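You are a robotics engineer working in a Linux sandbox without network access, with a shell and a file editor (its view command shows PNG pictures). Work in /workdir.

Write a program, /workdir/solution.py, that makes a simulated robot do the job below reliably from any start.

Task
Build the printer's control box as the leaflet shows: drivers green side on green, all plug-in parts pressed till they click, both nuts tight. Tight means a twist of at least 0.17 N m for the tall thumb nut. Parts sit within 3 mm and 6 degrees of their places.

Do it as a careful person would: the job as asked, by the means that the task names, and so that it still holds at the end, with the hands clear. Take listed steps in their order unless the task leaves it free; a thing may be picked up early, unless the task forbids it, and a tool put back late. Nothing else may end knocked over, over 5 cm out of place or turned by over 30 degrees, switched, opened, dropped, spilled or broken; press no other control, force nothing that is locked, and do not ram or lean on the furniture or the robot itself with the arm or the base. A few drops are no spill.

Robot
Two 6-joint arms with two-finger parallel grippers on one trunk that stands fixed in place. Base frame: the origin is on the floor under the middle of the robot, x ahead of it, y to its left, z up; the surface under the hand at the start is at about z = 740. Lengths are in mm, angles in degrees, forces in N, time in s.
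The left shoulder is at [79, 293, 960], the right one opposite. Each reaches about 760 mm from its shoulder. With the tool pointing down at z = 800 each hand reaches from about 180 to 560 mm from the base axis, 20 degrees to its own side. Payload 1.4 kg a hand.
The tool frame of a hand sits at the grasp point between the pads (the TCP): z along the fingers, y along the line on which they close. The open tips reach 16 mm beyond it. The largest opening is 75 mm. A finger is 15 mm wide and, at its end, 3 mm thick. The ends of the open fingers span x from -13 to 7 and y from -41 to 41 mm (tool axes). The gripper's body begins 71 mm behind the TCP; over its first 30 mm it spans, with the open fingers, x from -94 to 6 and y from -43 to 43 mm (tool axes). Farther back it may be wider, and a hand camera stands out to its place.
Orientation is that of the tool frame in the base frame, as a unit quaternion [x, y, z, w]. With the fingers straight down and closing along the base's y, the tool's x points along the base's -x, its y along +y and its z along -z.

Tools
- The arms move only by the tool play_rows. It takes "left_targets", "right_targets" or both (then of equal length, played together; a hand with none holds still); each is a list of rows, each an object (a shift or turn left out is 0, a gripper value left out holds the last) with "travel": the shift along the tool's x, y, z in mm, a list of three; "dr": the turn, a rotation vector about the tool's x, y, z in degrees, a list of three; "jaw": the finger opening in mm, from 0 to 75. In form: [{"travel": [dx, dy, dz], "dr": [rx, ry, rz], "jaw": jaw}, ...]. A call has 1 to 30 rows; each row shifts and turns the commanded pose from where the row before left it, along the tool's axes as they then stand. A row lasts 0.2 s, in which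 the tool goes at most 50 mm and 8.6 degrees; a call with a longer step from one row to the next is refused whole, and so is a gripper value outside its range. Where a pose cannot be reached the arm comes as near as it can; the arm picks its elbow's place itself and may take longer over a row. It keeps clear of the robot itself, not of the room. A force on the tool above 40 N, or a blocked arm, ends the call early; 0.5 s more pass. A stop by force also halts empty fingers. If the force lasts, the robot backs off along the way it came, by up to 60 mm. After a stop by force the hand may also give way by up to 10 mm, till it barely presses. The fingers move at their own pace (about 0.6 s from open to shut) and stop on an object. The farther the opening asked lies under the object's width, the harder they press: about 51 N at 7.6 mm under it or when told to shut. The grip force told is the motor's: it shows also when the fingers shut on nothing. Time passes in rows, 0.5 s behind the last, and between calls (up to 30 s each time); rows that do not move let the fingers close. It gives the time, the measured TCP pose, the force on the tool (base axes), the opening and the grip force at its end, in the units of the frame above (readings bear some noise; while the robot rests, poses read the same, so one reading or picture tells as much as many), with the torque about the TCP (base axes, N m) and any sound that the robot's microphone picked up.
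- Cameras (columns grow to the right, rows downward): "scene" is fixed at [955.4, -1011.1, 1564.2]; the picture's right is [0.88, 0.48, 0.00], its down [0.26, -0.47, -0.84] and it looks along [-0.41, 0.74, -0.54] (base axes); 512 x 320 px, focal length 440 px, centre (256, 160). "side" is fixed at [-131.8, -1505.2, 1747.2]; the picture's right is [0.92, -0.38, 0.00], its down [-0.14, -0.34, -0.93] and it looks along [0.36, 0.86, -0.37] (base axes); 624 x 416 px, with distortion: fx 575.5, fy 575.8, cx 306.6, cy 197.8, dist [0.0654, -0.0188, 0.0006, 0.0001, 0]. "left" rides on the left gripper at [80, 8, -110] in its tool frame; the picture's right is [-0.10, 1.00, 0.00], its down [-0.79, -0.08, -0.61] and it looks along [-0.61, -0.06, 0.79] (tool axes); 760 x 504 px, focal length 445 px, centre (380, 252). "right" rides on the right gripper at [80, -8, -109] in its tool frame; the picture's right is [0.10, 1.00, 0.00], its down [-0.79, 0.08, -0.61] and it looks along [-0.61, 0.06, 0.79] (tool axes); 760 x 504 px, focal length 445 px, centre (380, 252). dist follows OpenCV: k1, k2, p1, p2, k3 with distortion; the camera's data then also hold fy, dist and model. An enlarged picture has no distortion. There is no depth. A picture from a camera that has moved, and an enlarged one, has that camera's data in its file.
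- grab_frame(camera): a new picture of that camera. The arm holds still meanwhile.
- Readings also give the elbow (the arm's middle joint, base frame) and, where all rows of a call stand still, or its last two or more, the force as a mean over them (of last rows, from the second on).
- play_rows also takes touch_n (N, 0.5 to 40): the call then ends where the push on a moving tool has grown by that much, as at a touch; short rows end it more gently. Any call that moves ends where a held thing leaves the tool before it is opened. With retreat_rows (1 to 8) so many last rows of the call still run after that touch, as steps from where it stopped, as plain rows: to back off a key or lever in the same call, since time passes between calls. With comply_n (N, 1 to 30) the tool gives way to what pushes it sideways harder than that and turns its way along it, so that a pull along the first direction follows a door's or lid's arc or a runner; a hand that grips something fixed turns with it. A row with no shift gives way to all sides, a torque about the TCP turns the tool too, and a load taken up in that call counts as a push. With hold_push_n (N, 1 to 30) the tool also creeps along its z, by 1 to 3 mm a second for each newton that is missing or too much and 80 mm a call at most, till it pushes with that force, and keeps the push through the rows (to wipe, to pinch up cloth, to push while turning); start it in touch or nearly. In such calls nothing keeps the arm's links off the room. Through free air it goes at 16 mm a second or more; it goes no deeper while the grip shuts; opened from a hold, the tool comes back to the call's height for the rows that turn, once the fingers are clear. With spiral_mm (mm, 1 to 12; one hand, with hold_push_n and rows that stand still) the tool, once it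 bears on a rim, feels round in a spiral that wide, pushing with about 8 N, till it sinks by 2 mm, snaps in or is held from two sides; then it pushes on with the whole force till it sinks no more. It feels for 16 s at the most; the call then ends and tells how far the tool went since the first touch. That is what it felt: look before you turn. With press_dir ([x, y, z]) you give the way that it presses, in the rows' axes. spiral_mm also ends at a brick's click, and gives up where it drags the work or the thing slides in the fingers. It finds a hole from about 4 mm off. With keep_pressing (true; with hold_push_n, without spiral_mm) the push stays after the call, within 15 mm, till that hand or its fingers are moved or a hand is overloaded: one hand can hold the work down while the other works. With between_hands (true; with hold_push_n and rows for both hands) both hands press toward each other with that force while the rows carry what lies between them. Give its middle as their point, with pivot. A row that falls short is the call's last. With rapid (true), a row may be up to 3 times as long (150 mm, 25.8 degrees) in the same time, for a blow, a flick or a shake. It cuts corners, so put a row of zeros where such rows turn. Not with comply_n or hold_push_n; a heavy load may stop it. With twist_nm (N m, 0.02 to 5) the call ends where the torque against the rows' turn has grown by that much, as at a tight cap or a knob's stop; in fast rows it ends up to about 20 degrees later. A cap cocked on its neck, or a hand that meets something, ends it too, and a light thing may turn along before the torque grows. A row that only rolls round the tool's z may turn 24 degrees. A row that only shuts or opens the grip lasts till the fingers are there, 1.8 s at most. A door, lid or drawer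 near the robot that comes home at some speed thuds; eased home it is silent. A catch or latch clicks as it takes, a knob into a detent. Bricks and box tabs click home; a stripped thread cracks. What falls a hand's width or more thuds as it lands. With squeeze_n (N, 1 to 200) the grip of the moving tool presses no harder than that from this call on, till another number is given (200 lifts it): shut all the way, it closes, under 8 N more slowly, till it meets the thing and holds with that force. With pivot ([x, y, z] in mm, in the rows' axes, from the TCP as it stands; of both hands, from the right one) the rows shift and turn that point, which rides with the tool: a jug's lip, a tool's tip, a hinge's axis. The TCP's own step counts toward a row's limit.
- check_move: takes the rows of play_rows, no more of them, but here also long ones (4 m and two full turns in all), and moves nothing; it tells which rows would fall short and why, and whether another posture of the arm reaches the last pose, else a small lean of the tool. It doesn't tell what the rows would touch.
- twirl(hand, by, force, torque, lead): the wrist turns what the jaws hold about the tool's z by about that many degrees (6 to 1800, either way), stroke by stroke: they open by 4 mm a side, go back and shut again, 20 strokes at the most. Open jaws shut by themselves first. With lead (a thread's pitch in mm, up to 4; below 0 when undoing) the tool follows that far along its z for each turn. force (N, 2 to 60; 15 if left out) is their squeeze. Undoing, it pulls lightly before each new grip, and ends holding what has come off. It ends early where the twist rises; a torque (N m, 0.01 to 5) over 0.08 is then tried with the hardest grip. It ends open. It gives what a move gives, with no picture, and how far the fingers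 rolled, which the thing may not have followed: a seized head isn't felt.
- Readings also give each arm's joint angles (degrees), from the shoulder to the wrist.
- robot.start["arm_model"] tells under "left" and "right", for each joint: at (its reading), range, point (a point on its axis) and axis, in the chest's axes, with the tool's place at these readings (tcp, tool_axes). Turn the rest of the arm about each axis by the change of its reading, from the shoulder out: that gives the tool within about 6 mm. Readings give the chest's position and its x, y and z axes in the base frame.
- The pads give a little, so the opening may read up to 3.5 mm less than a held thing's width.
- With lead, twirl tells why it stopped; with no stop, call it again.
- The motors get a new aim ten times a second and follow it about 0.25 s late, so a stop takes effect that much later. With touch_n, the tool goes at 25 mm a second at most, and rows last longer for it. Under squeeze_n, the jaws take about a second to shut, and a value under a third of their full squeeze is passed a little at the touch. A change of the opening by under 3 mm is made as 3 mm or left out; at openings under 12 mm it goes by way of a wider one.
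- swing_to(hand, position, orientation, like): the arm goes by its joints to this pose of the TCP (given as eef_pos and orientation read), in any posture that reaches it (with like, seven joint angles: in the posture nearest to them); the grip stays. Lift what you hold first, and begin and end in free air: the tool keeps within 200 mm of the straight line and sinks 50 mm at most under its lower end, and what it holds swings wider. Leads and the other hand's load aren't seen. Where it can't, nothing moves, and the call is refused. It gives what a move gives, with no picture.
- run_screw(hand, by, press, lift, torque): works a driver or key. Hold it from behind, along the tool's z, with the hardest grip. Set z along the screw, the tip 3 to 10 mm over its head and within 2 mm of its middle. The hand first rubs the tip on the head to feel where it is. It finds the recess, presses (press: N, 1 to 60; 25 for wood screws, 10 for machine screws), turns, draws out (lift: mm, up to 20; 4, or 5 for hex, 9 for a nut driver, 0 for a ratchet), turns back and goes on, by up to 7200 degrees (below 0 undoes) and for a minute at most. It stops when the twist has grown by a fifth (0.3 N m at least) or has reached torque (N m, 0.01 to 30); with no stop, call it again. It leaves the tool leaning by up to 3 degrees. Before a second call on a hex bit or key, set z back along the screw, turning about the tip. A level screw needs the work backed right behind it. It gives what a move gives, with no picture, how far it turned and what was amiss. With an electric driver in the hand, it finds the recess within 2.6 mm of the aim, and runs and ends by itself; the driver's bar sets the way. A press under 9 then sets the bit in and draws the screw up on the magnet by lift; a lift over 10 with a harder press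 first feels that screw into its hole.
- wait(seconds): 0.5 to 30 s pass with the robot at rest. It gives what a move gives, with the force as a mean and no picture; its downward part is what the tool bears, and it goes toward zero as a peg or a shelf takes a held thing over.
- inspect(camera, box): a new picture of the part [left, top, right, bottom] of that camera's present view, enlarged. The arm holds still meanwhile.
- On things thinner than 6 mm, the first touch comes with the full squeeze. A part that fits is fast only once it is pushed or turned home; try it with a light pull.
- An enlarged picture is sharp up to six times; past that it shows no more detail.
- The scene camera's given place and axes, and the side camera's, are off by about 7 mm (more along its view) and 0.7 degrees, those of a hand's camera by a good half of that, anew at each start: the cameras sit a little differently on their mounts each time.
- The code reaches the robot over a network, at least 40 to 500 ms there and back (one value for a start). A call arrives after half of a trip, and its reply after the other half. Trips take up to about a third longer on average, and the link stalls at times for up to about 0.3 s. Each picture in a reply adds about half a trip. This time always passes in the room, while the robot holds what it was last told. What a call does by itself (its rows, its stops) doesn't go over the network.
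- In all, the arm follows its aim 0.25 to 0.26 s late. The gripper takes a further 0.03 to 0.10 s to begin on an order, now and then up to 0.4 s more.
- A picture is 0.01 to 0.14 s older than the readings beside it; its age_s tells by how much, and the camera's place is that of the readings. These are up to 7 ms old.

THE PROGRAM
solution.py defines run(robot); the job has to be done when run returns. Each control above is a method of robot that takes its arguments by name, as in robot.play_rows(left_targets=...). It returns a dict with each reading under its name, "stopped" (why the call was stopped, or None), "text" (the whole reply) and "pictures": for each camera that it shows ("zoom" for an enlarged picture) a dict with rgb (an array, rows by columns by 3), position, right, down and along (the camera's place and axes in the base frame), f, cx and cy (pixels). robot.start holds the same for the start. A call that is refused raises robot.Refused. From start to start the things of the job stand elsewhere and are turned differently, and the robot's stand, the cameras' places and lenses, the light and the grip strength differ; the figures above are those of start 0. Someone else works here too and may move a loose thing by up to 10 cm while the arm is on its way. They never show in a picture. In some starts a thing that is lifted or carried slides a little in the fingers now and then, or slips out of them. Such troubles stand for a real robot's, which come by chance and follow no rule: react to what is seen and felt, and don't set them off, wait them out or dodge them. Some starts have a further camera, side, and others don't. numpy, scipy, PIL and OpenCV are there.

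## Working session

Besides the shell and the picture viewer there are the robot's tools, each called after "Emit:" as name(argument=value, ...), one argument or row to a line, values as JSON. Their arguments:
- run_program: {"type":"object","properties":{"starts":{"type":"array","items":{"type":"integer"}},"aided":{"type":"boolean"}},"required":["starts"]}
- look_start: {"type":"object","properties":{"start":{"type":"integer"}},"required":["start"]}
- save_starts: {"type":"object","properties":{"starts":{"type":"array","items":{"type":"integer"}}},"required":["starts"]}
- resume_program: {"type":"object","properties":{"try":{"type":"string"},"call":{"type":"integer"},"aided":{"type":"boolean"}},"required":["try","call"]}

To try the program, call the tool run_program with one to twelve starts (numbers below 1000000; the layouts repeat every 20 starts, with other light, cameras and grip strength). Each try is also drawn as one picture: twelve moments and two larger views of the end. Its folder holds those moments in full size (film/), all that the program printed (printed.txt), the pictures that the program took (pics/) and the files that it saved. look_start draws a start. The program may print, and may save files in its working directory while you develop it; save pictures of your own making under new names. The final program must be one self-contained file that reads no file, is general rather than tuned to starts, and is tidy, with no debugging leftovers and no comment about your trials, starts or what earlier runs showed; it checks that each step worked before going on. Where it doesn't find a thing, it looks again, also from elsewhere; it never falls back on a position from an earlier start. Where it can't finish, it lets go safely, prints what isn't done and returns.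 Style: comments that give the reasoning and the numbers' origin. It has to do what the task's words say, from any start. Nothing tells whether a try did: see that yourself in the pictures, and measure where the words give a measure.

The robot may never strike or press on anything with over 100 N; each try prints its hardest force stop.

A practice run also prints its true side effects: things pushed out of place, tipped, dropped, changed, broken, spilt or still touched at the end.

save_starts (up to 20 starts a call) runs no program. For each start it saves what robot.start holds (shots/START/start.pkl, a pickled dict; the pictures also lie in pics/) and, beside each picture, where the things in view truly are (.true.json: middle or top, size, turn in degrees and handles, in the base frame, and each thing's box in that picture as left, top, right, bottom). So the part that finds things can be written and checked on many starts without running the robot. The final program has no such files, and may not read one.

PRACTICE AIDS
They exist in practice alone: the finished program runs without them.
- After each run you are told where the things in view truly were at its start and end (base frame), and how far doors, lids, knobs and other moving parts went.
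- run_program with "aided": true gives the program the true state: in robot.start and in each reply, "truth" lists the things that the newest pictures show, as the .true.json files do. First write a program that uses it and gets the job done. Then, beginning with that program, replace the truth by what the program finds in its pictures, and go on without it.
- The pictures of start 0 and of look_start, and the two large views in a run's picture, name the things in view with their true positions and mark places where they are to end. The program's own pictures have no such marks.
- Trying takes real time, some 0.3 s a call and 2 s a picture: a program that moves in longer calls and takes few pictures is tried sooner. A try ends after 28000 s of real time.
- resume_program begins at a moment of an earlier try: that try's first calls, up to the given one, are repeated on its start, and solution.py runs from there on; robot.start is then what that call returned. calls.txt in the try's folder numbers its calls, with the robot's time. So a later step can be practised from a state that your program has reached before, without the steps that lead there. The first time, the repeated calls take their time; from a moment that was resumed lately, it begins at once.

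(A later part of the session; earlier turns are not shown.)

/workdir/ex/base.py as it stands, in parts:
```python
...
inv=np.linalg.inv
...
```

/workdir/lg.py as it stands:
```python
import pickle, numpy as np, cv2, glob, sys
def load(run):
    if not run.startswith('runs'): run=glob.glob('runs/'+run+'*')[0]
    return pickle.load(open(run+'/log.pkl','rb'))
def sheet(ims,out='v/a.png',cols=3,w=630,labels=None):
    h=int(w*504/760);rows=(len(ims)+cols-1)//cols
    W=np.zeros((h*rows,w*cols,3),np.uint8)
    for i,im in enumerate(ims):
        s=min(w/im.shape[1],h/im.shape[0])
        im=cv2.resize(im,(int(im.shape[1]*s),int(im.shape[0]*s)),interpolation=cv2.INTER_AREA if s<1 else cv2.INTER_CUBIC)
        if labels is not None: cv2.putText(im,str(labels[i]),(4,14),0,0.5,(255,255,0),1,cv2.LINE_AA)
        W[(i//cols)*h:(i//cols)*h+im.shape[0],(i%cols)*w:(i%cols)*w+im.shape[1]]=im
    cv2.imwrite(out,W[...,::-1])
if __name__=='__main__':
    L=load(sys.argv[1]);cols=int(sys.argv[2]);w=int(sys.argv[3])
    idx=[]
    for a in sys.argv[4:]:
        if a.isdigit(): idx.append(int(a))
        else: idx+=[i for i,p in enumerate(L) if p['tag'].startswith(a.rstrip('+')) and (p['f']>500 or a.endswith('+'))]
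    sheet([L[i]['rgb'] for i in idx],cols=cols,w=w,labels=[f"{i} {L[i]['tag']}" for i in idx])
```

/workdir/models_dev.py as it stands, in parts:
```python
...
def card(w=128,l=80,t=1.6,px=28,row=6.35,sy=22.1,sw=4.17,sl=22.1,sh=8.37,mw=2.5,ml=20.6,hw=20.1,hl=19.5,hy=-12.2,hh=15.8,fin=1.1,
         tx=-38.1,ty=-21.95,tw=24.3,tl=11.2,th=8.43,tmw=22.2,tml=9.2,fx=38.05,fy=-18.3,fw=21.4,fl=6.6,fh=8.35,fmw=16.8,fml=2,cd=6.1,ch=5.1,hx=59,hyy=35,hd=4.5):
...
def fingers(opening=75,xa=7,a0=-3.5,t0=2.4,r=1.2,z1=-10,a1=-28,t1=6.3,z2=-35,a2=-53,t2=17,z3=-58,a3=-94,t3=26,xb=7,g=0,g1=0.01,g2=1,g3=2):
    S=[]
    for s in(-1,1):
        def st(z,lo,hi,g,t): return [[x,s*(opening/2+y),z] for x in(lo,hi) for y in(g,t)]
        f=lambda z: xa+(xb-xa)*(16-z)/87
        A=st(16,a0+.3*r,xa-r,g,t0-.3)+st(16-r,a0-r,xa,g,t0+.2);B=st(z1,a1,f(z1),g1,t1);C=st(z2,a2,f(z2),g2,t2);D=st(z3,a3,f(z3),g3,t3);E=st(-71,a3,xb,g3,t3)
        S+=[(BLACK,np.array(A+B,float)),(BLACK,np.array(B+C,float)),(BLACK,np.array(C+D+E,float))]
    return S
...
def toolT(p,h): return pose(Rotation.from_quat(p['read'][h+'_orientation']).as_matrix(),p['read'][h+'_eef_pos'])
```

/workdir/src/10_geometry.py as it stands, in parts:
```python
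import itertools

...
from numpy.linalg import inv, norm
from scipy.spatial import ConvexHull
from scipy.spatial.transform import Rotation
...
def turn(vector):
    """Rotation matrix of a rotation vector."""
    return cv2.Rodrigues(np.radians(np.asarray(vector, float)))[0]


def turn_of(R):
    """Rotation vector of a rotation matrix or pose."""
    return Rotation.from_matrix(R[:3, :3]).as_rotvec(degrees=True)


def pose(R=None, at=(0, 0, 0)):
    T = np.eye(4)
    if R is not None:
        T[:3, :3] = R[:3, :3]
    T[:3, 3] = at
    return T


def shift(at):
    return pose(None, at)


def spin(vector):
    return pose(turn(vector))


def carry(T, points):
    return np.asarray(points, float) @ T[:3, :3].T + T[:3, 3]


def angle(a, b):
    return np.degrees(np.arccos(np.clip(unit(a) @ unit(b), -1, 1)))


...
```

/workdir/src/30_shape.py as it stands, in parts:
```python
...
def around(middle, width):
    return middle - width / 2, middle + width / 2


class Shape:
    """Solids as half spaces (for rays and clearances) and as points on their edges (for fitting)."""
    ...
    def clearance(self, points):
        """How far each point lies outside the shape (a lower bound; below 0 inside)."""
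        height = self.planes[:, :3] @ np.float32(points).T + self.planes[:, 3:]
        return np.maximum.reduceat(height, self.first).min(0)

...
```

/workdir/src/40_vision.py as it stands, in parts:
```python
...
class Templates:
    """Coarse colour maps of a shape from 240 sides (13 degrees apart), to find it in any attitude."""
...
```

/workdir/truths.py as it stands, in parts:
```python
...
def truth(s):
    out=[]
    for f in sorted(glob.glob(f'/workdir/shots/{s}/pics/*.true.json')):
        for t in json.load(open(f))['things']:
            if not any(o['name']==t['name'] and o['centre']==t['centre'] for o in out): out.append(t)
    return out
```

View /workdir/start0/pics/000_scene.png

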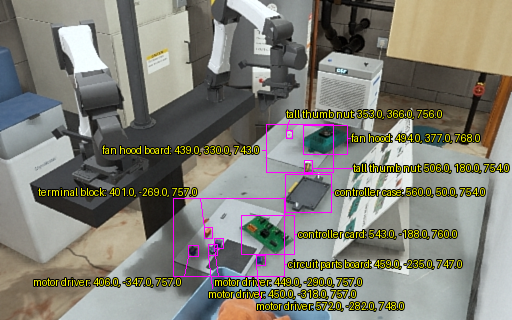

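```bash
cd /workdir && cat truths.py && python -c "
from truths import truth
for s in (0,1,2):
    print(s)
    for t in truth(s): print('  ',t)
" | cut -c1-220 | head -60; ls v/*.pkl; python -c "
import pickle
print(pickle.load(open('v/fingers.pkl','rb')));print(pickle.load(open('v/cardP.pkl','rb')))"
```

```text
import json,glob,numpy as np
def truth(s):
    out=[]
    for f in sorted(glob.glob(f'/workdir/shots/{s}/pics/*.true.json')):
        for t in json.load(open(f))['things']:
            if not any(o['name']==t['name'] and o['centre']==t['centre'] for o in out): out.append(t)
    return out
0
   {'name': 'controller case', 'centre': [560.0, 50.0, 754.0], 'size': [196.0, 105.0, 29.0], 'yaw': -90.0, 'tilt': 0, 'foot_top_z': [740.0, 769.0], 'box': [174, 225, 377, 312]}
   {'name': 'controller card', 'centre': [543.0, -188.0, 760.0], 'size': [128.0, 80.0, 18.0], 'yaw': -13.0, 'tilt': 9, 'foot_top_z': [740.0, 780.0], 'box': [0, 217, 95, 304]}
   {'name': 'fan hood', 'centre': [494.0, 377.0, 768.0], 'size': [194.0, 96.0, 45.0], 'yaw': -105.0, 'tilt': 0, 'foot_top_z': [746.0, 791.0], 'box': [534, 143, 760, 292]}
   {'name': 'motor driver', 'centre': [449.0, -290.0, 757.0], 'size': [16.0, 20.0, 23.0], 'yaw': -75.0, 'tilt': 180, 'foot_top_z': [746.0, 769.0]}
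   {'name': 'motor driver', 'centre': [406.0, -347.0, 757.0], 'size': [16.0, 20.0, 23.0], 'yaw': -7.0, 'tilt': 180, 'foot_top_z': [746.0, 769.0]}
   {'name': 'motor driver', 'centre': [450.0, -318.0, 757.0], 'size': [16.0, 20.0, 23.0], 'yaw': 61.0, 'tilt': 180, 'foot_top_z': [746.0, 769.0]}
   {'name': 'motor driver', 'centre': [572.0, -282.0, 748.0], 'size': [16.0, 20.0, 23.0], 'yaw': -150.0, 'tilt': 96, 'foot_top_z': [739.0, 757.0]}
   {'name': 'flat fuse', 'centre': [362.0, -220.0, 749.0], 'size': [19.0, 5.0, 19.0], 'yaw': -52.0, 'tilt': 114, 'foot_top_z': [740.0, 758.0]}
   {'name': 'terminal block', 'centre': [401.0, -269.0, 757.0], 'size': [22.0, 11.0, 22.0], 'yaw': -86.0, 'tilt': 0, 'foot_top_z': [746.0, 767.0]}
   {'name': 'tall thumb nut', 'centre': [506.0, 180.0, 754.0], 'size': [24.0, 24.0, 42.0], 'yaw': -73.0, 'tilt': 70, 'foot_top_z': [735.0, 772.0], 'box': [385, 217, 437, 244]}
   {'name': 'tall thumb nut', 'centre': [353.0, 366.0, 756.0], 'size': [24.0, 24.0, 42.0], 'yaw': 106.0, 'tilt': 81, 'foot_top_z': [741.0, 771.0], 'box': [664, 14, 752, 68]}
   {'name': 'fan hood board', 'centre': [439.0, 330.0, 743.0], 'size': [300.0, 190.0, 6.0], 'yaw': -90.0, 'tilt': 0, 'foot_top_z': [740.0, 746.0], 'box': [409, 14, 760, 248]}
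   {'name': 'circuit parts board', 'centre': [459.0, -235.0, 747.0], 'size': [300.0, 190.0, 15.0], 'yaw': -86.0, 'tilt': 0, 'foot_top_z': [740.0, 755.0], 'box': [0, 53, 144, 262]}
1
   {'name': 'controller case', 'centre': [533.0, 95.0, 754.0], 'size': [196.0, 105.0, 29.0], 'yaw': 83.0, 'tilt': 0, 'foot_top_z': [740.0, 769.0], 'box': [274, 238, 431, 318]}
   {'name': 'controller card', 'centre': [558.0, -97.0, 759.0], 'size': [128.0, 80.0, 18.0], 'yaw': -170.0, 'tilt': 8, 'foot_top_z': [740.0, 778.0], 'box': [116, 265, 199, 322]}
   {'name': 'fan hood', 'centre': [476.0, 491.0, 768.0], 'size': [194.0, 96.0, 45.0], 'yaw': 131.0, 'tilt': 0, 'foot_top_z': [746.0, 791.0], 'box': [637, 158, 760, 302]}
   {'name': 'motor driver', 'centre': [416.0, -279.0, 754.0], 'size': [16.0, 20.0, 23.0], 'yaw': -150.0, 'tilt': 96, 'foot_top_z': [745.0, 763.0]}
   {'name': 'motor driver', 'centre': [432.0, -310.0, 754.0], 'size': [16.0, 20.0, 23.0], 'yaw': 79.0, 'tilt': 96, 'foot_top_z': [745.0, 763.0]}
   {'name': 'motor driver', 'centre': [500.0, -238.0, 758.0], 'size': [16.0, 20.0, 23.0], 'yaw': -147.0, 'tilt': 96, 'foot_top_z': [749.0, 767.0], 'box': [20, 266, 54, 294]}
   {'name': 'motor driver', 'centre': [416.0, -222.0, 754.0], 'size': [16.0, 20.0, 23.0], 'yaw': -168.0, 'tilt': 96, 'foot_top_z': [745.0, 763.0], 'box': [0, 198, 28, 228]}
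   {'name': 'flat fuse', 'centre': [509.0, -336.0, 745.0], 'size': [19.0, 5.0, 19.0], 'yaw': 12.0, 'tilt': 107, 'foot_top_z': [740.0, 750.0]}
   {'name': 'terminal block', 'centre': [570.0, -310.0, 745.0], 'size': [22.0, 11.0, 22.0], 'yaw': -15.0, 'tilt': 90, 'foot_top_z': [740.0, 751.0], 'box': [4, 309, 32, 328]}
   {'name': 'tall thumb nut', 'centre': [469.0, 335.0, 756.0], 'size': [24.0, 24.0, 42.0], 'yaw': -82.0, 'tilt': 81, 'foot_top_z': [741.0, 771.0], 'box': [551, 213, 600, 237]}
   {'name': 'tall thumb nut', 'centre': [435.0, 254.0, 756.0], 'size': [24.0, 24.0, 42.0], 'yaw': 26.0, 'tilt': 81, 'foot_top_z': [741.0, 771.0], 'box': [474, 178, 502, 220]}
   {'name': 'fan hood board', 'centre': [438.0, 378.0, 743.0], 'size': [300.0, 190.0, 6.0], 'yaw': -92.0, 'tilt': 0, 'foot_top_z': [740.0, 746.0], 'box': [458, 84, 760, 270]}
   {'name': 'circuit parts board', 'centre': [460.0, -180.0, 747.0], 'size': [300.0, 190.0, 15.0], 'yaw': -90.0, 'tilt': 0, 'foot_top_z': [740.0, 755.0], 'box': [0, 146, 225, 310]}
   {'name': 'orange t-shirt', 'centre': [661.0, -472.0, 776.0], 'corners': [[561.0, -543.0, 748.0], [610.0, -573.0, 748.0], [778.0, -425.0, 752.0], [695.0, -373.0, 746.0]], 'top_z': 855.0, 'own_corners': [[665.0, -551.0,
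   {'name': 'laundry bin', 'centre': [670.0, -475.0, 782.0], 'size': [280.0, 230.0, 85.0], 'yaw': 0.0, 'tilt': 0, 'foot_top_z': [740.0, 825.0], 'box': [0, 340, 69, 480]}
2
   {'name': 'controller case', 'centre': [454.0, 158.0, 754.0], 'size': [196.0, 105.0, 29.0], 'yaw': -168.0, 'tilt': 0, 'foot_top_z': [740.0, 769.0], 'box': [306, 142, 447, 306]}
   {'name': 'controller card', 'centre': [464.0, -9.0, 762.0], 'size': [128.0, 80.0, 18.0], 'yaw': 37.0, 'tilt': 11, 'foot_top_z': [740.0, 784.0], 'box': [154, 203, 302, 298]}
   {'name': 'fan hood', 'centre': [429.0, 502.0, 768.0], 'size': [194.0, 96.0, 45.0], 'yaw': 84.0, 'tilt': 4, 'foot_top_z': [739.0, 797.0], 'box': [647, 107, 760, 227]}
   {'name': 'motor driver', 'centre': [475.0, -168.0, 758.0], 'size': [16.0, 20.0, 23.0], 'yaw': 50.0, 'tilt': 96, 'foot_top_z': [749.0, 767.0], 'box': [85, 275, 114, 299]}
   {'name': 'motor driver', 'centre': [396.0, -258.0, 755.0], 'size': [16.0, 20.0, 23.0], 'yaw': 159.0, 'tilt': 102, 'foot_top_z': [745.0, 765.0]}
   {'name': 'motor driver', 'centre': [385.0, -230.0, 757.0], 'size': [16.0, 20.0, 23.0], 'yaw': -13.0, 'tilt': 180, 'foot_top_z': [746.0, 769.0], 'box': [0, 217, 14, 240]}
   {'name': 'motor driver', 'centre': [408.0, -214.0, 756.0], 'size': [16.0, 20.0, 23.0], 'yaw': -179.0, 'tilt': 90, 'foot_top_z': [749.0, 764.0], 'box': [5, 230, 41, 257]}
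   {'name': 'flat fuse', 'centre': [347.0, -121.0, 749.0], 'size': [19.0, 5.0, 19.0], 'yaw': -12.0, 'tilt': 90, 'foot_top_z': [746.0, 751.0], 'box': [63, 165, 91, 186]}
   {'name': 'terminal block', 'centre': [350.0, -163.0, 757.0], 'size': [22.0, 11.0, 22.0], 'yaw': -87.0, 'tilt': 0, 'foot_top_z': [746.0, 767.0], 'box': [14, 178, 52, 200]}
   {'name': 'tall thumb nut', 'centre': [271.0, 316.0, 753.0], 'size': [24.0, 24.0, 42.0], 'yaw': -165.0, 'tilt': 93, 'foot_top_z': [740.0, 766.0], 'box': [546, 0, 572, 35]}
   {'name': 'tall thumb nut', 'centre': [370.0, 321.0, 756.0], 'size': [24.0, 24.0, 42.0], 'yaw': -39.0, 'tilt': 81, 'foot_top_z': [738.0, 773.0], 'box': [536, 103, 571, 154]}
   {'name': 'fan hood board', 'centre': [362.0, 412.0, 743.0], 'size': [300.0, 190.0, 6.0], 'yaw': -87.0, 'tilt': 0, 'foot_top_z': [740.0, 746.0], 'box': [475, 0, 760, 225]}
   {'name': 'orange t-shirt', 'centre': [611.0, -422.0, 776.0], 'corners': [[512.0, -492.0, 748.0], [560.0, -523.0, 748.0], [729.0, -374.0, 752.0], [646.0, -322.0, 746.0]], 'top_z': 855.0, 'own_corners': [[616.0, -501.0,
   {'name': 'circuit parts board', 'centre': [408.0, -130.0, 747.0], 'size': [300.0, 190.0, 15.0], 'yaw': -87.0, 'tilt': 0, 'foot_top_z': [740.0, 755.0], 'box': [0, 108, 244, 313]}
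   {'name': 'laundry bin', 'centre': [620.0, -425.0, 782.0], 'size': [280.0, 230.0, 85.0], 'yaw': 0.0, 'tilt': 0, 'foot_top_z': [740.0, 825.0], 'box': [0, 302, 93, 489]}
v/card.pkl
v/card2.pkl
v/cardP.pkl
v/case.pkl
v/case2.pkl
v/case3.pkl
v/caseT.pkl
v/caseT2.pkl
v/drv.pkl
v/fingers.pkl
v/fuse.pkl
v/hood.pkl
v/hood2.pkl
v/k15.pkl
v/k17.pkl
v/k19.pkl
v/k2.pkl
v/nut.pkl
v/term.pkl
{'xa': 7.0, 'a0': np.float64(-5.105809027525051), 't0': np.float64(2.1975884548669264), 'r': 1.2, 'z1': np.float64(-9.943443083770713), 'a1': np.float64(-28.035314179369404), 't1': np.float64(6.843525115376031), 'z2': np.float64(-34.447471014266824), 'a2': np.float64(-50.826154974603796), 't2': np.float64(17.1987769491626), 'z3': -58.0, 'a3': -94.0, 't3': np.float64(27.384735521005027), 'xb': np.float64(6.115925088084604), 'g': np.float64(-0.2040038628242467), 'g1': np.float64(0.5410661097841755), 'g2': np.float64(2.4246129426805267), 'g3': np.float64(5.6275868076081785)}
{'w': 128.0, 'l': np.float64(79.89782429230449), 't': np.float64(1.5892171371496588), 'px': np.float64(27.993754875456293), 'row': np.float64(6.343110692031828), 'sy': np.float64(21.96029075216348), 'sw': np.float64(4.176570206174755), 'sl': np.float64(21.985076160745933), 'sh': np.float64(8.458743494270175), 'mw': np.float64(2.47780631521039), 'ml': np.float64(20.47887397848738), 'hw': np.float64(20.107503902243995), 'hl': np.float64(19.680457320710957), 'hy': np.float64(-12.00190865400348), 'hh': np.float64(15.86957542861529), 'fin': np.float64(1.2375827928078842), 'tx': np.float64(-38.01640819079198), 'ty': np.float64(-21.9690667640174), 'tw': np.float64(24.20151035971967), 'tl': np.float64(11.18946563257829), 'th': np.float64(8.588606792786399), 'tmw': np.float64(22.20433274883217), 'tml': np.float64(9.208203427071789), 'fx':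 np.float64(38.05067911129315), 'fy': np.float64(-17.854245796367813), 'fw': np.float64(21.292802566511217), 'fl': np.float64(7.525882734508843), 'fh': np.float64(8.421345229821114), 'fmw': np.float64(16.73093711350614), 'fml': np.float64(3.6252155537813224), 'cd': np.float64(6.096577087879961), 'ch': np.float64(5.244476583577998), 'hx': np.float64(59.001216301357246), 'hyy': np.float64(34.95193055152067), 'hd': np.float64(4.405974895361485)}
```

```bash
cd /workdir && cat > src/20_arm.py <<'EOF'


# ---------------------------------------------------------------------------
# Kinematics
# ---------------------------------------------------------------------------

TABLE = 740
DOWN = np.diag([-1.0, 1.0, -1.0])


class Arm:
    """One arm, with the lengths and ranges of robot.start["arm_model"]; side is 1 (left) or -1.

    The readings miss the true pose by some degrees. That is taken as an offset in each joint
    and a shift of the arm's foot, which calibrate() finds from pictures.
    """

    SHOULDER, UPPER, FORE, KINK, WRIST = 20, 264, 245, 60, 74
    TOOL = np.array([44, 0, 166.3])
    # The elbow stays 10 degrees short of straight and the fifth joint 10 short of its ends,
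    # since the tool is hard to steer there.
    LOW = np.array([-148, -88, 24, -88, 12, -118])
    HIGH = np.array([173, 118, 175, 88, 168, 118])

    def __init__(self, side):
        self.side, self.foot = side, np.array([60, 300 * side, 960.0])
        self.offsets, self.foot_shift = np.zeros(6), np.zeros(3)

    def forward(self, q):
        """The pose that is read at these joint angles."""
        R, at = np.eye(3), self.foot
        for vector, link in ((-self.side * q[0] * Z, self.SHOULDER * X), (q[1] * Y, self.UPPER * Z),
                             ((q[2] - 90) * Y, self.FORE * X + self.KINK * Z), (q[3] * Y, self.WRIST * X)):
            R = R @ turn(vector)
            at = at + R @ link
        R = R @ turn(self.side * (q[4] - 90) * Z) @ turn(-self.side * q[5] * X) @ turn(90 * Y)
        return pose(R, at + R @ self.TOOL)

    def inverse(self, T):
        """Joint angles for a read pose, or a stack of them; beyond reach the elbow comes out straight."""
        wrist = T[..., :3, 3] - T[..., :3, :3] @ self.TOOL - self.foot
        swing = np.arctan2(wrist[..., 1], wrist[..., 0])
        out = np.stack([np.cos(swing), np.sin(swing), 0 * swing], -1)
        y, z = (((v * out).sum(-1), (v * np.cross(Z, out)).sum(-1), v[..., 2])
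                for v in (T[..., :3, 1], T[..., :3, 2]))
        yaw = np.arcsin(np.clip(z[1], -1, 1))
        pitch = (np.arctan2(-z[2], z[0]) + np.pi / 2) % (2 * np.pi) - np.pi / 2
        cos, sin = np.cos(pitch), np.sin(pitch)
        roll = np.arctan2(sin * y[0] + cos * y[2], np.cos(yaw) * y[1] - np.sin(yaw) * (cos * y[0] - sin * y[2]))
        far = (wrist * out).sum(-1) - self.SHOULDER - self.WRIST * cos
        high = wrist[..., 2] + self.WRIST * sin
        a, b, c = self.UPPER, np.hypot(self.FORE, self.KINK), np.hypot(far, high)
        lean = np.arctan2(far, high) - np.arccos(np.clip((a * a + c * c - b * b) / (2 * a * c), -1, 1))
        bend = np.arccos(np.clip((c * c - a * a - b * b) / (2 * a * b), -1, 1)) + np.arctan2(self.KINK, self.FORE)
        return np.degrees(np.stack([-self.side * swing, lean, bend, pitch - lean - bend + np.pi / 2,
                                    np.pi / 2 + self.side * yaw, -self.side * roll], -1))

    def true_pose(self, q):
        return shift(self.foot_shift) @ self.forward(q + self.offsets)

    def joints(self, T):
        """The joint readings at which the tool truly has pose T."""
        return self.inverse(shift(-self.foot_shift) @ T) - self.offsets

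    def nearest(self, T):
        return np.clip(self.joints(T), self.LOW - [0, 0, 6, 0, 6, 0], self.HIGH + [0, 0, 0, 0, 6, 0])

    def room(self, T):
        """How many degrees the tightest joint has left at this true pose; below 0 it is out of reach."""
        q = self.joints(T)
        return np.minimum(q - self.LOW, self.HIGH - q).min(-1)


def calibrate(sightings):
    """Fit both arms' errors to sightings (arm, joints, pose in the tool's frame) of one resting thing.

    Returns how far (mm) each sighting then lies from the others.
    """
    arms = list(dict.fromkeys(arm for arm, _, _ in sightings))
    arm, q, seen = sightings[0]
    start = arm.true_pose(q) @ seen

    def misses(x):
        thing, rows, doubts = start @ shift(x[:3]) @ spin(x[3:6]), [], []
        for arm, values in zip(arms, x[6:].reshape(-1, 9)):
            arm.offsets, arm.foot_shift = values[:6], values[6:]
            # The light wrist joints err most, and with the tool down the TCP is read within some mm.
            plain = pose(DOWN, arm.foot + [350, -100 * arm.side, -160])
            doubts += [arm.offsets / [1, 1, 1, 4, 4, 4], (arm.true_pose(arm.inverse(plain)) - plain)[:3, 3] / 4]
        for arm, q, seen in sightings:
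            off = inv(thing) @ arm.true_pose(q) @ seen
            rows.append(np.r_[off[:3, 3] / 1.2, turn_of(off) / 0.4])
        return np.concatenate(rows + doubts)

    x = least_squares(misses, np.zeros(6 + 9 * len(arms))).x
    x = least_squares(misses, x, loss='cauchy', f_scale=2).x
    return 1.2 * norm(misses(x)[:6 * len(sightings)].reshape(-1, 6)[:, :3], axis=1)
EOF
sed -i 's/^import itertools$/import functools\nimport itertools/; s/^from scipy.spatial import ConvexHull$/from scipy.optimize import least_squares\nfrom scipy.spatial import ConvexHull/' src/10_geometry.py
cat > /tmp/c1.py <<'EOF'
import sys;sys.path.insert(0,'/workdir')
from dev import *
from models_dev import toolT
rng=np.random.default_rng(0)
for st in (2,15,19,17):
    out,m=pickle.load(open(f'v/k{st}.pkl','rb'));out=[o for o in out if o[2]>.48]
    t=[t for p,_,_ in out for t in p['truth'] if t['name']=='controller card'][0]
    A={'left':Arm(1),'right':Arm(-1)}
    S=[(A[p['cam']],A[p['cam']].inverse(toolT(p,p['cam'])),inv(m[p['cam']])@T) for p,T,_ in out]
    if norm(S[0][2][:3,3])>400 or True:
        S2=[(A[p['cam']],A[p['cam']].inverse(toolT(p,p['cam'])),m[p['cam']]@T) for p,T,_ in out]
        sp=lambda S:np.std([(a.true_pose(q)@s)[:3,3] for a,q,s in S],0).sum()
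        if sp(S2)<sp(S):S=S2
    print(st,len(S),'q err',np.abs([q-np.delete(p['read'][p['cam']+'_joint angles'],2) for (a,q,s),(p,_,_) in zip(S,out)]).max(0))
    t0=time.time();r=calibrate(S);W=np.mean([a.true_pose(q)@s for a,q,s in S],0)
    print(' all',np.median(r).round(1),r.max().round(1),'t',round(time.time()-t0,1),carry(W,[0,0,7.2])-t['centre'],A['left'].offsets,A['right'].offsets)
    ref={h:(a.offsets.copy(),a.foot_shift.copy()) for h,a in A.items()}
    def meet():
        X0=np.array([400,0,950.]);o=[]
        for (h,a) in A.items():
            T=pose(turn([-70*a.side,0,0])@DOWN,X0);b=Arm(a.side);b.offsets,b.foot_shift=ref[h];o.append(a.true_pose(b.joints(T))@inv(T))
        D=inv(o[0])@o[1];return norm(carry(D,X0)-X0),norm(turn_of(D))
    for n in (4,6,8):
        e=[]
        for k in range(4):
            sub=[x for a in A.values() for x in [[s for s in S if s[0] is a][i] for i in rng.permutation(sum(s[0] is a for s in S))[:n]]]
            calibrate(sub);P=np.array([(a.true_pose(q)@s)[:3,3] for a,q,s in S]);e.append([np.sqrt(((P-P.mean(0))**2).sum(1).mean()),*meet()])
        print('  n',n,np.mean(e,0),np.max(e,0))
EOF
export OMP_NUM_THREADS=1; python /tmp/c1.py; grep -i -m3 leaflet all.txt | cut -c1-300; python -c "
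from truths import truth
print({t['name'] for s in range(20) for t in truth(s)})"
```

```text
2 30 q err [0.08 0.22 0.42 0.25 0.16 0.14]
 all 1.1 10.5 t 2.4 [ 1.41 -4.42 -1.99] [-0.25  0.28  0.57  1.54 -2.15 -4.28] [-0.16  0.93  0.12 -6.1   0.38 -1.81]
  n 4 [2.65 1.56 0.61] [2.74 2.96 0.75]
  n 6 [2.5  0.58 0.32] [2.57 1.   0.46]
  n 8 [2.42 1.15 0.27] [2.57 1.5  0.39]
15 35 q err [0.09 0.15 0.32 0.22 0.13 0.14]
 all 1.0 3.1 t 2.6 [ 2.62 -3.94 -0.84] [-0.43  0.94  0.61  0.36 -0.42  1.47] [-0.61  0.66  0.25 -4.79  0.95 -2.8 ]
  n 4 [1.77 1.88 0.89] [1.95 2.53 1.36]
  n 6 [1.63 1.97 0.48] [1.74 3.21 0.54]
  n 8 [1.54 1.29 0.36] [1.69 1.64 0.52]
19 30 q err [0.08 0.12 0.21 0.25 0.11 0.13]
 all 1.6 9.8 t 2.8 [ 2.23 -4.2  -1.22] [ 0.36  0.58  0.23  1.92  2.15 -0.77] [ 0.28  0.88  0.38 -6.95 -0.16  2.17]
  n 4 [3.14 1.52 0.36] [3.23 1.83 0.5 ]
  n 6 [3.16 1.15 0.19] [3.3  1.24 0.32]
  n 8 [3.04 0.78 0.38] [3.13 1.18 0.8 ]
17 32 q err [0.08 0.26 0.48 0.24 0.17 0.14]
 all 1.3 9.1 t 2.4 [ 1.33 -3.48 -1.9 ] [-0.18  0.71 -0.    4.88 -1.36 -1.67] [-0.41 -0.02  0.96 -0.83  0.65 -3.35]
  n 4 [2.33 1.89 0.2 ] [2.56 2.83 0.35]
  n 6 [2.33 1.52 0.14] [2.49 2.68 0.21]
  n 8 [2.24 0.77 0.2 ] [2.33 0.91 0.27]
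{'tall thumb nut', 'flat fuse', 'circuit parts board', 'fan hood board', 'terminal block', 'laundry bin', 'control box leaflet', 'fan hood', 'motor driver', 'controller card', 'controller case', 'orange t-shirt'}
```

```bash
cd /workdir && cat > src/50_parts.py <<'EOF'


# ---------------------------------------------------------------------------
# The gripper and the parts. Sizes that the task doesn't give are measured in enlarged pictures.
# ---------------------------------------------------------------------------

TIP = 16
# A finger's cross sections: z, least x, and the inner and outer y beyond half the opening.
SECTIONS = [(TIP, -4.8, -0.2, 1.9), (14.8, -6.3, -0.2, 2.4), (7, -13.1, 0, 3.8), (-10, -28, 0.5, 6.8),
            (-34.5, -51, 2.4, 17.2), (-58, -94, 5.6, 27.4), (-71, -94, 5.6, 27.4)]


def finger_solids(opening, play=0):
    """Both fingers in the tool's frame; with play, all that they sweep in opening by that much a side."""
    rings = [[[x, opening / 2 + y, z] for x in (least, 5.8 if z == TIP else 6.84 + z / 97) for y in (inner, outer + play)]
             for z, least, inner, outer in SECTIONS]
    return [(BLACK, np.vstack(rings[a:b]) * [1, side, 1])
            for side in (1, -1) for a, b in ((0, 3), (2, 4), (3, 5), (4, 7))]


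@functools.lru_cache(None)
def fingers(opening):
    return Shape(finger_solids(opening), step=2)


@functools.lru_cache(None)
def gripper(opening, play=0):
    """Fingers, body, wrist and camera, for clearances. Its skin is a cloud of points, each with the
    slack that it needs: an error of aim grows with the distance from the fingertips."""
    solids = finger_solids(opening, play) + [box(BLACK, (-94, 6), 86, (-170, -71)),
                                             box(BLACK, (6, 64), 30, (-135, -100)),
                                             box(BLACK, (62, 98), 46, (-128, -92))]
    shape = Shape(solids, step=50)
    skin = [(a + b) / 2 for _, corners in solids for a, b in itertools.combinations_with_replacement(corners, 2)]
    skin = np.array(skin)
    away = norm(skin - TIP * Z, axis=1) - opening / 2
    keep = np.unique((skin / (1.5 + 0.15 * away[:, None])).round() * 1000 + (away[:, None] // 12), axis=0,
                     return_index=True)[1]
    shape.skin, shape.slack = skin[keep], 0.08 * np.maximum(away[keep] - 10, 0)
    return shape


class Grasp:
    """The tool's pose in a part's frame, the part's width there, and how far the fingertips overlap it."""

    def __init__(self, T, width, depth=4, cost=0):
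        self.T, self.width, self.depth, self.cost = T, width, depth, cost

    def resembles(self, other):
        return abs(self.T[:3, 1] @ other.T[:3, 1]) > 0.8 and gap(self.T, other.T)[1] < 35


class Kind:
    """What is known of one kind of part. In its own frame it stands as it does when built in.

    colours and area (mm2) tell its spot in a picture. grips are (closing axis, width, point between
    the pads, how far the fingertips pass that point, cost). twins are turns that change nothing,
    mimics turns that change little. bulk is a coarse shape for clearances.
    """

    def __init__(self, name, solids, colours, area, grips, twins=(), mimics=(), bulk=None, step=1, upright=False):
        self.name, self.colours, self.area, self.grips = name, colours, area, grips
        self.twins, self.mimics = [np.eye(4), *twins], mimics
        self.shape = Shape(solids, step, upright)
        self.bulk = Shape(bulk or solids, step=3)
        self.templates = Templates(self.shape)

    @functools.cached_property
    def grasps(self):
        """Each grip from all sides, 15 degrees apart, where the fingers touch nothing else of the part."""
        found = []
        for (axis, width, point, depth, cost), side, degrees in itertools.product(self.grips, (1, -1), range(0, 360, 15)):
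            along = turn(axis * degrees) @ np.roll(axis, 1)
            T = pose(np.c_[np.cross(side * axis, along), side * axis, along], point) @ shift([-1, 0, depth - TIP])
            hand = gripper(width + 1)
            if min(self.bulk.clearance(carry(T, hand.skin + Z)).min(),
                   hand.clearance(carry(inv(T), self.bulk.points) - Z).min()) > 0:
                found.append(Grasp(T, width, depth, cost))
        return found


def flip(axis, height=0):
    """Half a turn about an axis through (0, 0, height)."""
    return shift(height * Z) @ spin(180 * axis) @ shift(-height * Z)


ROWS = ((-6.35, GREEN), (6.35, BLACK))
BAYS = (-42, -14, 14, 42)
HOLES = list(itertools.product((-59, 59), (-35, 35)))
STUDS = (-86, 86)

# The small parts have their origin where they meet their socket's top.
DRIVER = Kind(
    'motor driver',
    [box(PURPLE, 15.45, 20.3, (2.46, 4.08)), box(BLUE, 12.95, 13.87, (4.1, 6.1))]
    + [box(BLUE, around(2.99 * k, 1), 13.87, (6.1, 16.9)) for k in range(-2, 3)]
    + [box(colour, around(x, 2.75), 20.3, z) for x, colour in ROWS for z in ((0, 2.46), (4.08, 4.64))]
    + [box(GOLD, around(x, 0.73), around(2.54 * (k - 3.5), 0.73), (-6.05, 0)) for x, _ in ROWS for k in range(8)],
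    (BLUE, PURPLE), (40, 2000),
    [(X, 12.95, (0, 0, 12), 4, 0), (Y, 13.87, (0, 0, 12), 4, 0), (X, 15.45, (0, 0, 0), 4.5, 0), (Y, 20.3, (0, 0, 0), 4.5, 0)],
    mimics=[flip(Z)],
    bulk=[box(BLUE, 12.95, 13.87, (4.1, 16.9)), box(PURPLE, 15.45, 20.3, (0, 4.6)), box(GOLD, 13.4, 18.5, (-6.05, 0))])

TERMINAL = Kind(
    'terminal block',
    [box(ORANGE, 21.8, 11.1, (0, 14.05), 0.65),
     (ORANGE, np.vstack([box(0, 20.35, 7.1, (-6.55, 0))[1], box(0, 19.3, 6.05, (-7.55, 0))[1][::2]]))]
    + [box(BLACK, around(5.08 * (k - 1.5), 3.44), around(-5.55, 0.2), around(5.53, 5.2)) for k in range(4)]
    + [rod(GREY, 5.08 * (k - 1.5), 0, (3.4, 13.95), (3.4, 14.15), sides=12) for k in range(4)],
    (ORANGE,), (60, 1200),
    [(X, 21.8, (0, 0, 9.5), 4, 0), (Y, 11.1, (0, 0, 9.5), 4, 0), (X, 21.8, (0, 0, 0), 4, 0), (Y, 11.1, (0, 0, 0), 4, 1)],
    mimics=[flip(Z), flip(X, 3.25), flip(Y, 3.25)],
    bulk=[box(ORANGE, 21.8, 11.1, (0, 14.05)), box(ORANGE, 20.35, 7.1, (-7.55, 0))])

FUSE = Kind(
    'fuse',
    [box(RED, 19, 5, (0, 12.4), 0.4)] + [box(GREY, around(x, 5.3), 0.7, (-6.55, 0)) for x in (-4.68, 4.68)],
    (RED,), (25, 700),
    [(X, 19, (0, 0, 8), 3, 0), (Y, 5, (0, 0, 8.5), 3.5, 0), (X, 19, (0, 0, 1), 3, 0), (Y, 5, (0, 0, 1), 3, 1),
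     (Z, 18.95, (0, 0, 2.9), 3, 12)],
    twins=[flip(Z)], mimics=[flip(X, 6.2)],
    bulk=[box(RED, 19, 5, (0, 12.4)), box(GREY, 14.7, 0.7, (-6.55, 0))])

NUT = Kind(
    'thumb nut',
    [rod(GOLD, 0, 0, (13.9, 0), (13.9, 31), sides=24), rod(GREY, 0, 0, (22.6, 31), (22.6, 42), sides=24),
     rod(BLACK, 0, 0, (6.9, 41.9), (6.9, 42.1))],
    (GOLD,), (60, 1000),
    [(axis, width, (0, 0, z), depth, 0) for axis in (X, Y) for width, z, depth in ((13.9, 7, 5), (13.9, 21, 5), (24, 37, 5))],
    bulk=[rod(GOLD, 0, 0, (13.9, 0), (13.9, 31), sides=12), rod(GREY, 0, 0, (24, 31), (24, 42), sides=12)])

# The card has its origin on top of its board. A thin plate on each socket draws the socket's mouth.
SOCKETS = ([(colour, bay + x, 22, 4.2, 22, 2.5, 20.5) for bay in BAYS for x, colour in ROWS]
           + [(ORANGE, -38, -22, 24.2, 11.2, 22.2, 9.2), (BLACK, 38, -17.9, 21.3, 7.3, 16.7, 3.2)])
SOCKET_TOP = 8.5
CARD = Kind(
    'card',
    [box(GREEN, 128, 80, (-1.6, 0))]
    + [box(colour, around(x, w), around(y, d), (0, SOCKET_TOP - 0.06)) for colour, x, y, w, d, _, _ in SOCKETS]
    + [box(colour, around(x, w), around(y, d), (8.3, SOCKET_TOP)) for colour, x, y, _, _, w, d in SOCKETS]
    + [rod(GREY, bay, 22, (6.1, 4.9), (6.1, 5.2)) for bay in BAYS]
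    + [box(BLACK, around(3.14 * k, 1.24), around(-12, 19.7), (0, 15.9)) for k in range(-3, 4)]
    + [rod(GREY, x, y, (4.4, -0.1), (4.4, 0.06), sides=12) for x, y in HOLES],
    (GREEN,), (2500, 20000),
    [(X, 20.1, (0, -12, 9), 4, 0), (Y, 19.7, (0, -12, 9), 4, 0)],
    bulk=[box(GREEN, 128, 80, (-1.6, 0)), box(BLACK, 101, around(22, 22), (0, SOCKET_TOP)),
          box(BLACK, 20.1, around(-12, 19.7), (0, 15.9))]
    + [box(colour, around(x, w), around(y, d), (0, SOCKET_TOP)) for colour, x, y, w, d, _, _ in SOCKETS[-2:]],
    step=1.5)

HOOD = Kind(
    'hood',
    [box(TEAL, 144, 96, (0, 33.4)), box(BLACK, 39.3, 39.3, (33.4, 45)), rod(GREY, 0, 0, (11.7, 44.9), (11.7, 45.1))]
    + [rod(TEAL, x, 0, (22.2, 0), (22.2, 6), sides=24) for x in STUDS],
    (TEAL,), (4000, 40000),
    [(axis, 39.3, (0, 0, z), 3, cost) for axis in (X, Y) for z, cost in ((38.5, 0), (41, 1))],
    twins=[flip(Z)], step=2, upright=True)

# The case has its origin on the table, and is known by its yellow bar.
RIM = 14
CASE = Kind(
    'case',
    [box(BLACK, 144, 96, (2, 6)), box(GOLD, 60, (-57, -48), (2, 12), 0.4)]
    + [box(BLACK, 144, (45 * s, 48 * s), (6, RIM)) for s in (-1, 1)]
    + [box(BLACK, (69 * s, 72 * s), 90, (6, RIM)) for s in (-1, 1)]
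    + [box(BLACK, (72 * s, 98 * s), 24, (2, RIM)) for s in (-1, 1)]
    + [rod(GREY, x, 0, (6, RIM), (6, 28), (4, 29)) for x in STUDS]
    + [rod(BLACK, x, y, (8, 6), (8, 12)) for x, y in HOLES]
    + [rod(GOLD, x, y, (3.15, 12), (3.15, 16.5), (1.5, 18), sides=12) for x, y in HOLES],
    (GOLD,), (200, 1500),
    [(Y, 24, (x, 0, 9), 4, 0) for x in (-88, 88)],
    bulk=[box(BLACK, 144, (-57, 48), (0, RIM)), box(BLACK, 196, 24, (0, RIM))]
    + [box(GREY, around(x, 6), 6, (RIM, 29)) for x in STUDS],
    step=1.5, upright=True)

# The places, as the leaflet shows them: the card's on the case's posts, the plug-in parts' on the card.
CARD_SEAT = shift(13.6 * Z)
PLUG_SEATS = ([(DRIVER, shift([bay, 22, SOCKET_TOP])) for bay in BAYS]
              + [(TERMINAL, shift([-38, -22, SOCKET_TOP])), (FUSE, shift([38, -17.9, SOCKET_TOP]))])
HOOD_SEAT = shift(RIM * Z)
NUT_SEATS = [shift([x, 0, RIM + 6]) for x in STUDS]
EOF
cat > /tmp/p1.py <<'EOF'
import sys;sys.path.insert(0,'/workdir')
import time;t0=time.time()
from dev import *
print('load',time.time()-t0)
g=gripper(20,4);print(len(g.skin),len(g.planes),len(g.corners))
for k in (DRIVER,TERMINAL,FUSE,NUT,CARD,HOOD,CASE):
    t0=time.time();G=k.grasps
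    import collections
    print(k.name,len(G),len(k.shape.points),len(k.shape.planes),round(time.time()-t0,2))
    for w,n in collections.Counter((g.width,tuple((carry(g.T,[1,0,TIP-g.depth])).round()+0)) for g in G).items():
        print('   ',w,n,sorted(round(angle(g.T[:3,2],-Z)*np.sign(g.T[2,0]+1e-6)) for g in G if (g.width,tuple((carry(g.T,[1,0,TIP-g.depth])).round()+0))==w)[::2])
EOF
export OMP_NUM_THREADS=1; python /tmp/p1.py | sed 's/np.float64//g'
```

```text
load 1.5017759799957275
327 80 104
motor driver 132 1688 162 0.09
    (12.95, ((0.0), (0.0), (12.0))) 18 [-90, -75, -60, -45, -30, -15, 0, 15, 30]
    (13.87, ((0.0), (0.0), (12.0))) 18 [-90, -75, -60, -45, -30, -15, 0, 15, 30]
    (15.45, ((0.0), (0.0), (0.0))) 48 [-165, -150, -135, -120, -105, -90, -75, -60, -45, -30, -15, 0, 15, 30, 45, 60, 75, 90, 105, 120, 135, 150, 165, 180]
    (20.3, ((0.0), (0.0), (0.0))) 48 [-165, -150, -135, -120, -105, -90, -75, -60, -45, -30, -15, 0, 15, 30, 45, 60, 75, 90, 105, 120, 135, 150, 165, 180]
terminal block 192 846 116 0.05
    (21.8, ((0.0), (0.0), (10.0))) 47 [-165, -150, -135, -120, -105, -90, -75, -60, -45, -30, -15, 0, 15, 30, 45, 60, 75, 90, 105, 120, 135, 150, 165, 180]
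    (21.8, ((0.0), (0.0), (9.0))) 1 [-15]
    (11.1, ((0.0), (0.0), (10.0))) 47 [-165, -150, -135, -120, -105, -90, -75, -60, -45, -30, -15, 0, 15, 30, 45, 60, 75, 90, 105, 120, 135, 150, 165, 180]
    (11.1, ((0.0), (0.0), (9.0))) 1 [-60]
    (21.8, ((0.0), (0.0), (0.0))) 48 [-165, -150, -135, -120, -105, -90, -75, -60, -45, -30, -15, 0, 15, 30, 45, 60, 75, 90, 105, 120, 135, 150, 165, 180]
    (11.1, ((0.0), (0.0), (0.0))) 48 [-165, -150, -135, -120, -105, -90, -75, -60, -45, -30, -15, 0, 15, 30, 45, 60, 75, 90, 105, 120, 135, 150, 165, 180]
fuse 240 400 38 0.06
    (19, ((0.0), (0.0), (8.0))) 48 [-165, -150, -135, -120, -105, -90, -75, -60, -45, -30, -15, 0, 15, 30, 45, 60, 75, 90, 105, 120, 135, 150, 165, 180]
    (5, ((0.0), (0.0), (8.0))) 46 [-165, -150, -135, -120, -105, -90, -75, -60, -45, -30, -15, 0, 15, 30, 60, 75, 90, 105, 120, 135, 150, 165, 180]
    (5, ((0.0), (0.0), (9.0))) 2 [15]
    (19, ((0.0), (0.0), (1.0))) 48 [-165, -150, -135, -120, -105, -90, -75, -60, -45, -30, -15, 0, 15, 30, 45, 60, 75, 90, 105, 120, 135, 150, 165, 180]
    (5, ((0.0), (0.0), (1.0))) 48 [-165, -150, -135, -120, -105, -90, -75, -60, -45, -30, -15, 0, 15, 30, 45, 60, 75, 90, 105, 120, 135, 150, 165, 180]
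    (18.95, ((0.0), (0.0), (3.0))) 48 [90, 90, 90, 90, 90, 90, 90, 90, 90, 90, 90, 90, 90, 90, 90, 90, 90, 90, 90, 90, 90, 90, 90, 90]
thumb nut 208 1296 70 0.08
    (13.9, ((0.0), (0.0), (7.0))) 68 [-165, -165, -150, -150, -135, -135, -120, -120, -105, -105, -90, -90, 30, 30, 45, 45, 60, 60, 75, 75, 90, 90, 105, 105, 120, 120, 135, 135, 150, 150, 165, 165, 180, 180]
    (13.9, ((0.0), (0.0), (21.0))) 44 [-165, -165, -150, -150, -135, -135, 75, 75, 90, 90, 105, 105, 120, 120, 135, 135, 150, 150, 165, 165, 180, 180]
    (24, ((0.0), (0.0), (37.0))) 96 [-165, -165, -150, -150, -135, -135, -120, -120, -105, -105, -90, -90, -75, -75, -60, -60, -45, -45, -30, -30, -15, -15, 0, 0, 15, 15, 30, 30, 45, 45, 60, 60, 75, 75, 90, 90, 105, 105, 120, 120, 135, 135, 150, 150, 165, 165, 180, 180]
card 43 3264 296 0.06
    (20.1, ((0.0), (-12.0), (9.0))) 21 [-90, -75, -60, -45, -30, -15, 0, 15, 45, 135, 180]
    (19.7, ((0.0), (-12.0), (9.0))) 22 [-150, -75, -60, -45, -30, -15, 0, 15, 30, 135, 180]
hood 44 1020 82 0.1
    (39.3, ((0.0), (0.0), (38.0))) 4 [0, 0]
    (39.3, ((0.0), (0.0), (41.0))) 40 [-90, -90, -75, -75, -60, -60, -45, -45, -30, -30, -15, -15, 0, 0, 15, 15, 30, 30, 45, 45]
case 58 3900 312 0.07
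    (24, ((-88.0), (0.0), (9.0))) 29 [-165, -135, -105, -75, -45, -30, -15, 0, 30, 60, 90, 120, 150, 165, 180]
    (24, ((88.0), (0.0), (9.0))) 29 [-165, -135, -105, -75, -45, -30, -15, 0, 30, 60, 90, 120, 150, 165, 180]
```

```bash
cd /workdir && cat > /tmp/l1.py <<'EOF'
import sys;sys.path.insert(0,'/workdir')
import numpy as np
from truths import truth
np.set_printoptions(precision=0,suppress=True,linewidth=200)
for s in range(20):
    T=truth(s);g=lambda n:[t for t in T if t['name']==n]
    def far(t):
        a=np.radians(t['yaw']);return t['centre'][0]+abs(np.cos(a))*t['size'][0]/2+abs(np.sin(a))*t['size'][1]/2
    L=g('control box leaflet');B=g('laundry bin');pb=g('circuit parts board');hb=g('fan hood board')
    c=g('controller case')[0];k=g('controller card')[0];h=g('fan hood')[0]
    small=[t for t in T if t['name'] in('motor driver','flat fuse','terminal block')]
    d=lambda t,sd:int(np.hypot(t['centre'][0]-60,t['centre'][1]-300*sd))
    print(s,'case',np.array(c['centre'][:2]),int(c['yaw']),'L',d(c,1),'card',np.array(k['centre'][:2]),'LR',d(k,1),d(k,-1),'hood',np.array(h['centre'][:2]),d(h,1),'far',int(far(c)),int(far(k)),int(far(h)),int(max(map(far,small))),
      'leaf',(np.array(L[0]['centre'][:2]),L[0]['yaw']) if L else '','bin',np.array(B[0]['centre'][:2]) if B else '','pb',np.array(pb[0]['centre'][:2]) if pb else '','hb',np.array(hb[0]['centre'][:2]) if hb else '')
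EOF
python /tmp/l1.py | sed 's/array//g'
```

```text
0 case [560.  50.] -90 L 559 card [ 543. -188.] LR 686 495 hood [494. 377.] 440 far 612 614 565 583 leaf  bin  pb [ 459. -235.] hb [439. 330.]
1 case [533.  95.] 83 L 515 card [558. -97.] LR 636 537 hood [476. 491.] 457 far 597 627 575 582 leaf  bin [ 670. -475.] pb [ 460. -180.] hb [438. 378.]
2 case [454. 158.] -168 L 418 card [464.  -9.] LR 508 497 hood [429. 502.] 420 far 560 539 486 487 leaf  bin [ 620. -425.] pb [ 408. -130.] hb [362. 412.]
3 case [504.  47.] -177 L 511 card [ 466. -130.] LR 591 440 hood [411. 410.] 367 far 604 522 500 575 leaf  bin  pb [ 460. -230.] hb [441. 321.]
4 case [600. 153.] 88 L 559 card [549. -67.] LR 611 541 hood [529. 503.] 511 far 655 595 594 581 leaf  bin [ 670. -425.] pb [ 460. -130.] hb [485. 447.]
5 case [574. 154.] -162 L 534 card [611. -59.] LR 657 601 hood [519. 481.] 493 far 683 686 590 621 leaf  bin  pb [ 525. -128.] hb [499. 433.]
6 case [484.  93.] -6 L 471 card [ 494. -106.] LR 594 475 hood [381. 476.] 366 far 586 560 455 385 leaf  bin  pb [ 409. -175.] hb [419. 410.]
7 case [442.  55.] -139 L 453 card [ 454. -135.] LR 586 427 hood [430. 415.] 387 far 550 526 530 498 leaf  bin  pb [ 453. -235.] hb [408. 337.]
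8 case [465. 158.] 36 L 429 card [498. -27.] LR 546 516 hood [410. 529.] 418 far 575 566 503 530 leaf  bin [ 620. -425.] pb [ 410. -130.] hb [466. 430.]
9 case [510.  50.] -90 L 514 card [ 507. -164.] LR 644 467 hood [356. 392.] 309 far 562 566 464 496 leaf (([733., 155.]), -86.0) bin  pb [ 410. -230.] hb [418. 350.]
10 case [610. 100.] -90 L 585 card [551. -80.] LR 620 538 hood [573. 449.] 534 far 662 596 662 603 leaf  bin  pb  hb [512. 378.]
11 case [434.  34.] 4 L 458 card [ 470. -180.] LR 631 427 hood [376. 378.] 325 far 535 540 484 432 leaf  bin  pb [ 360. -230.] hb [328. 339.]
12 case [370.  44.] 140 L 402 card [ 399. -205.] LR 608 352 hood [240. 397.] 204 far 478 457 335 358 leaf (([651.,  83.]), -83.0) bin  pb [ 310. -230.] hb [314. 334.]
13 case [391. 101.] 33 L 386 card [ 419. -131.] LR 560 396 hood [371. 417.] 332 far 501 492 475 340 leaf (([643., 130.]), -92.0) bin  pb [ 310. -180.] hb [314. 406.]
14 case [465.  36.] -26 L 483 card [ 460. -157.] LR 607 424 hood [301. 407.] 263 far 576 534 388 433 leaf (([701., 133.]), -92.0) bin  pb [ 360. -230.] hb [392. 321.]
15 case [353.  97.] -27 L 356 card [410. -91.] LR 524 407 hood [301. 490.] 306 far 464 481 394 447 leaf (([639., 169.]), -100.0) bin  pb [ 315. -178.] hb [337. 390.]
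16 case [485.  -2.] -76 L 521 card [ 475. -204.] LR 652 425 hood [270. 358.] 217 far 559 533 375 362 leaf (([673., -19.]), -90.0) bin  pb [ 360. -280.] hb [357. 310.]
17 case [463. 103.] -36 L 448 card [488. -88.] LR 577 477 hood [452. 418.] 409 far 573 563 556 450 leaf  bin  pb [ 413. -179.] hb [383. 399.]
18 case [560. 200.] -90 L 509 card [536.  14.] LR 555 570 hood [500. 598.] 531 far 612 611 607 581 leaf  bin [ 670. -375.] pb [460. -80.] hb [473. 511.]
19 case [449. 147.] 9 L 418 card [472. -64.] LR 549 474 hood [311. 480.] 308 far 554 534 376 515 leaf  bin  pb [ 410. -130.] hb [391. 435.]
```

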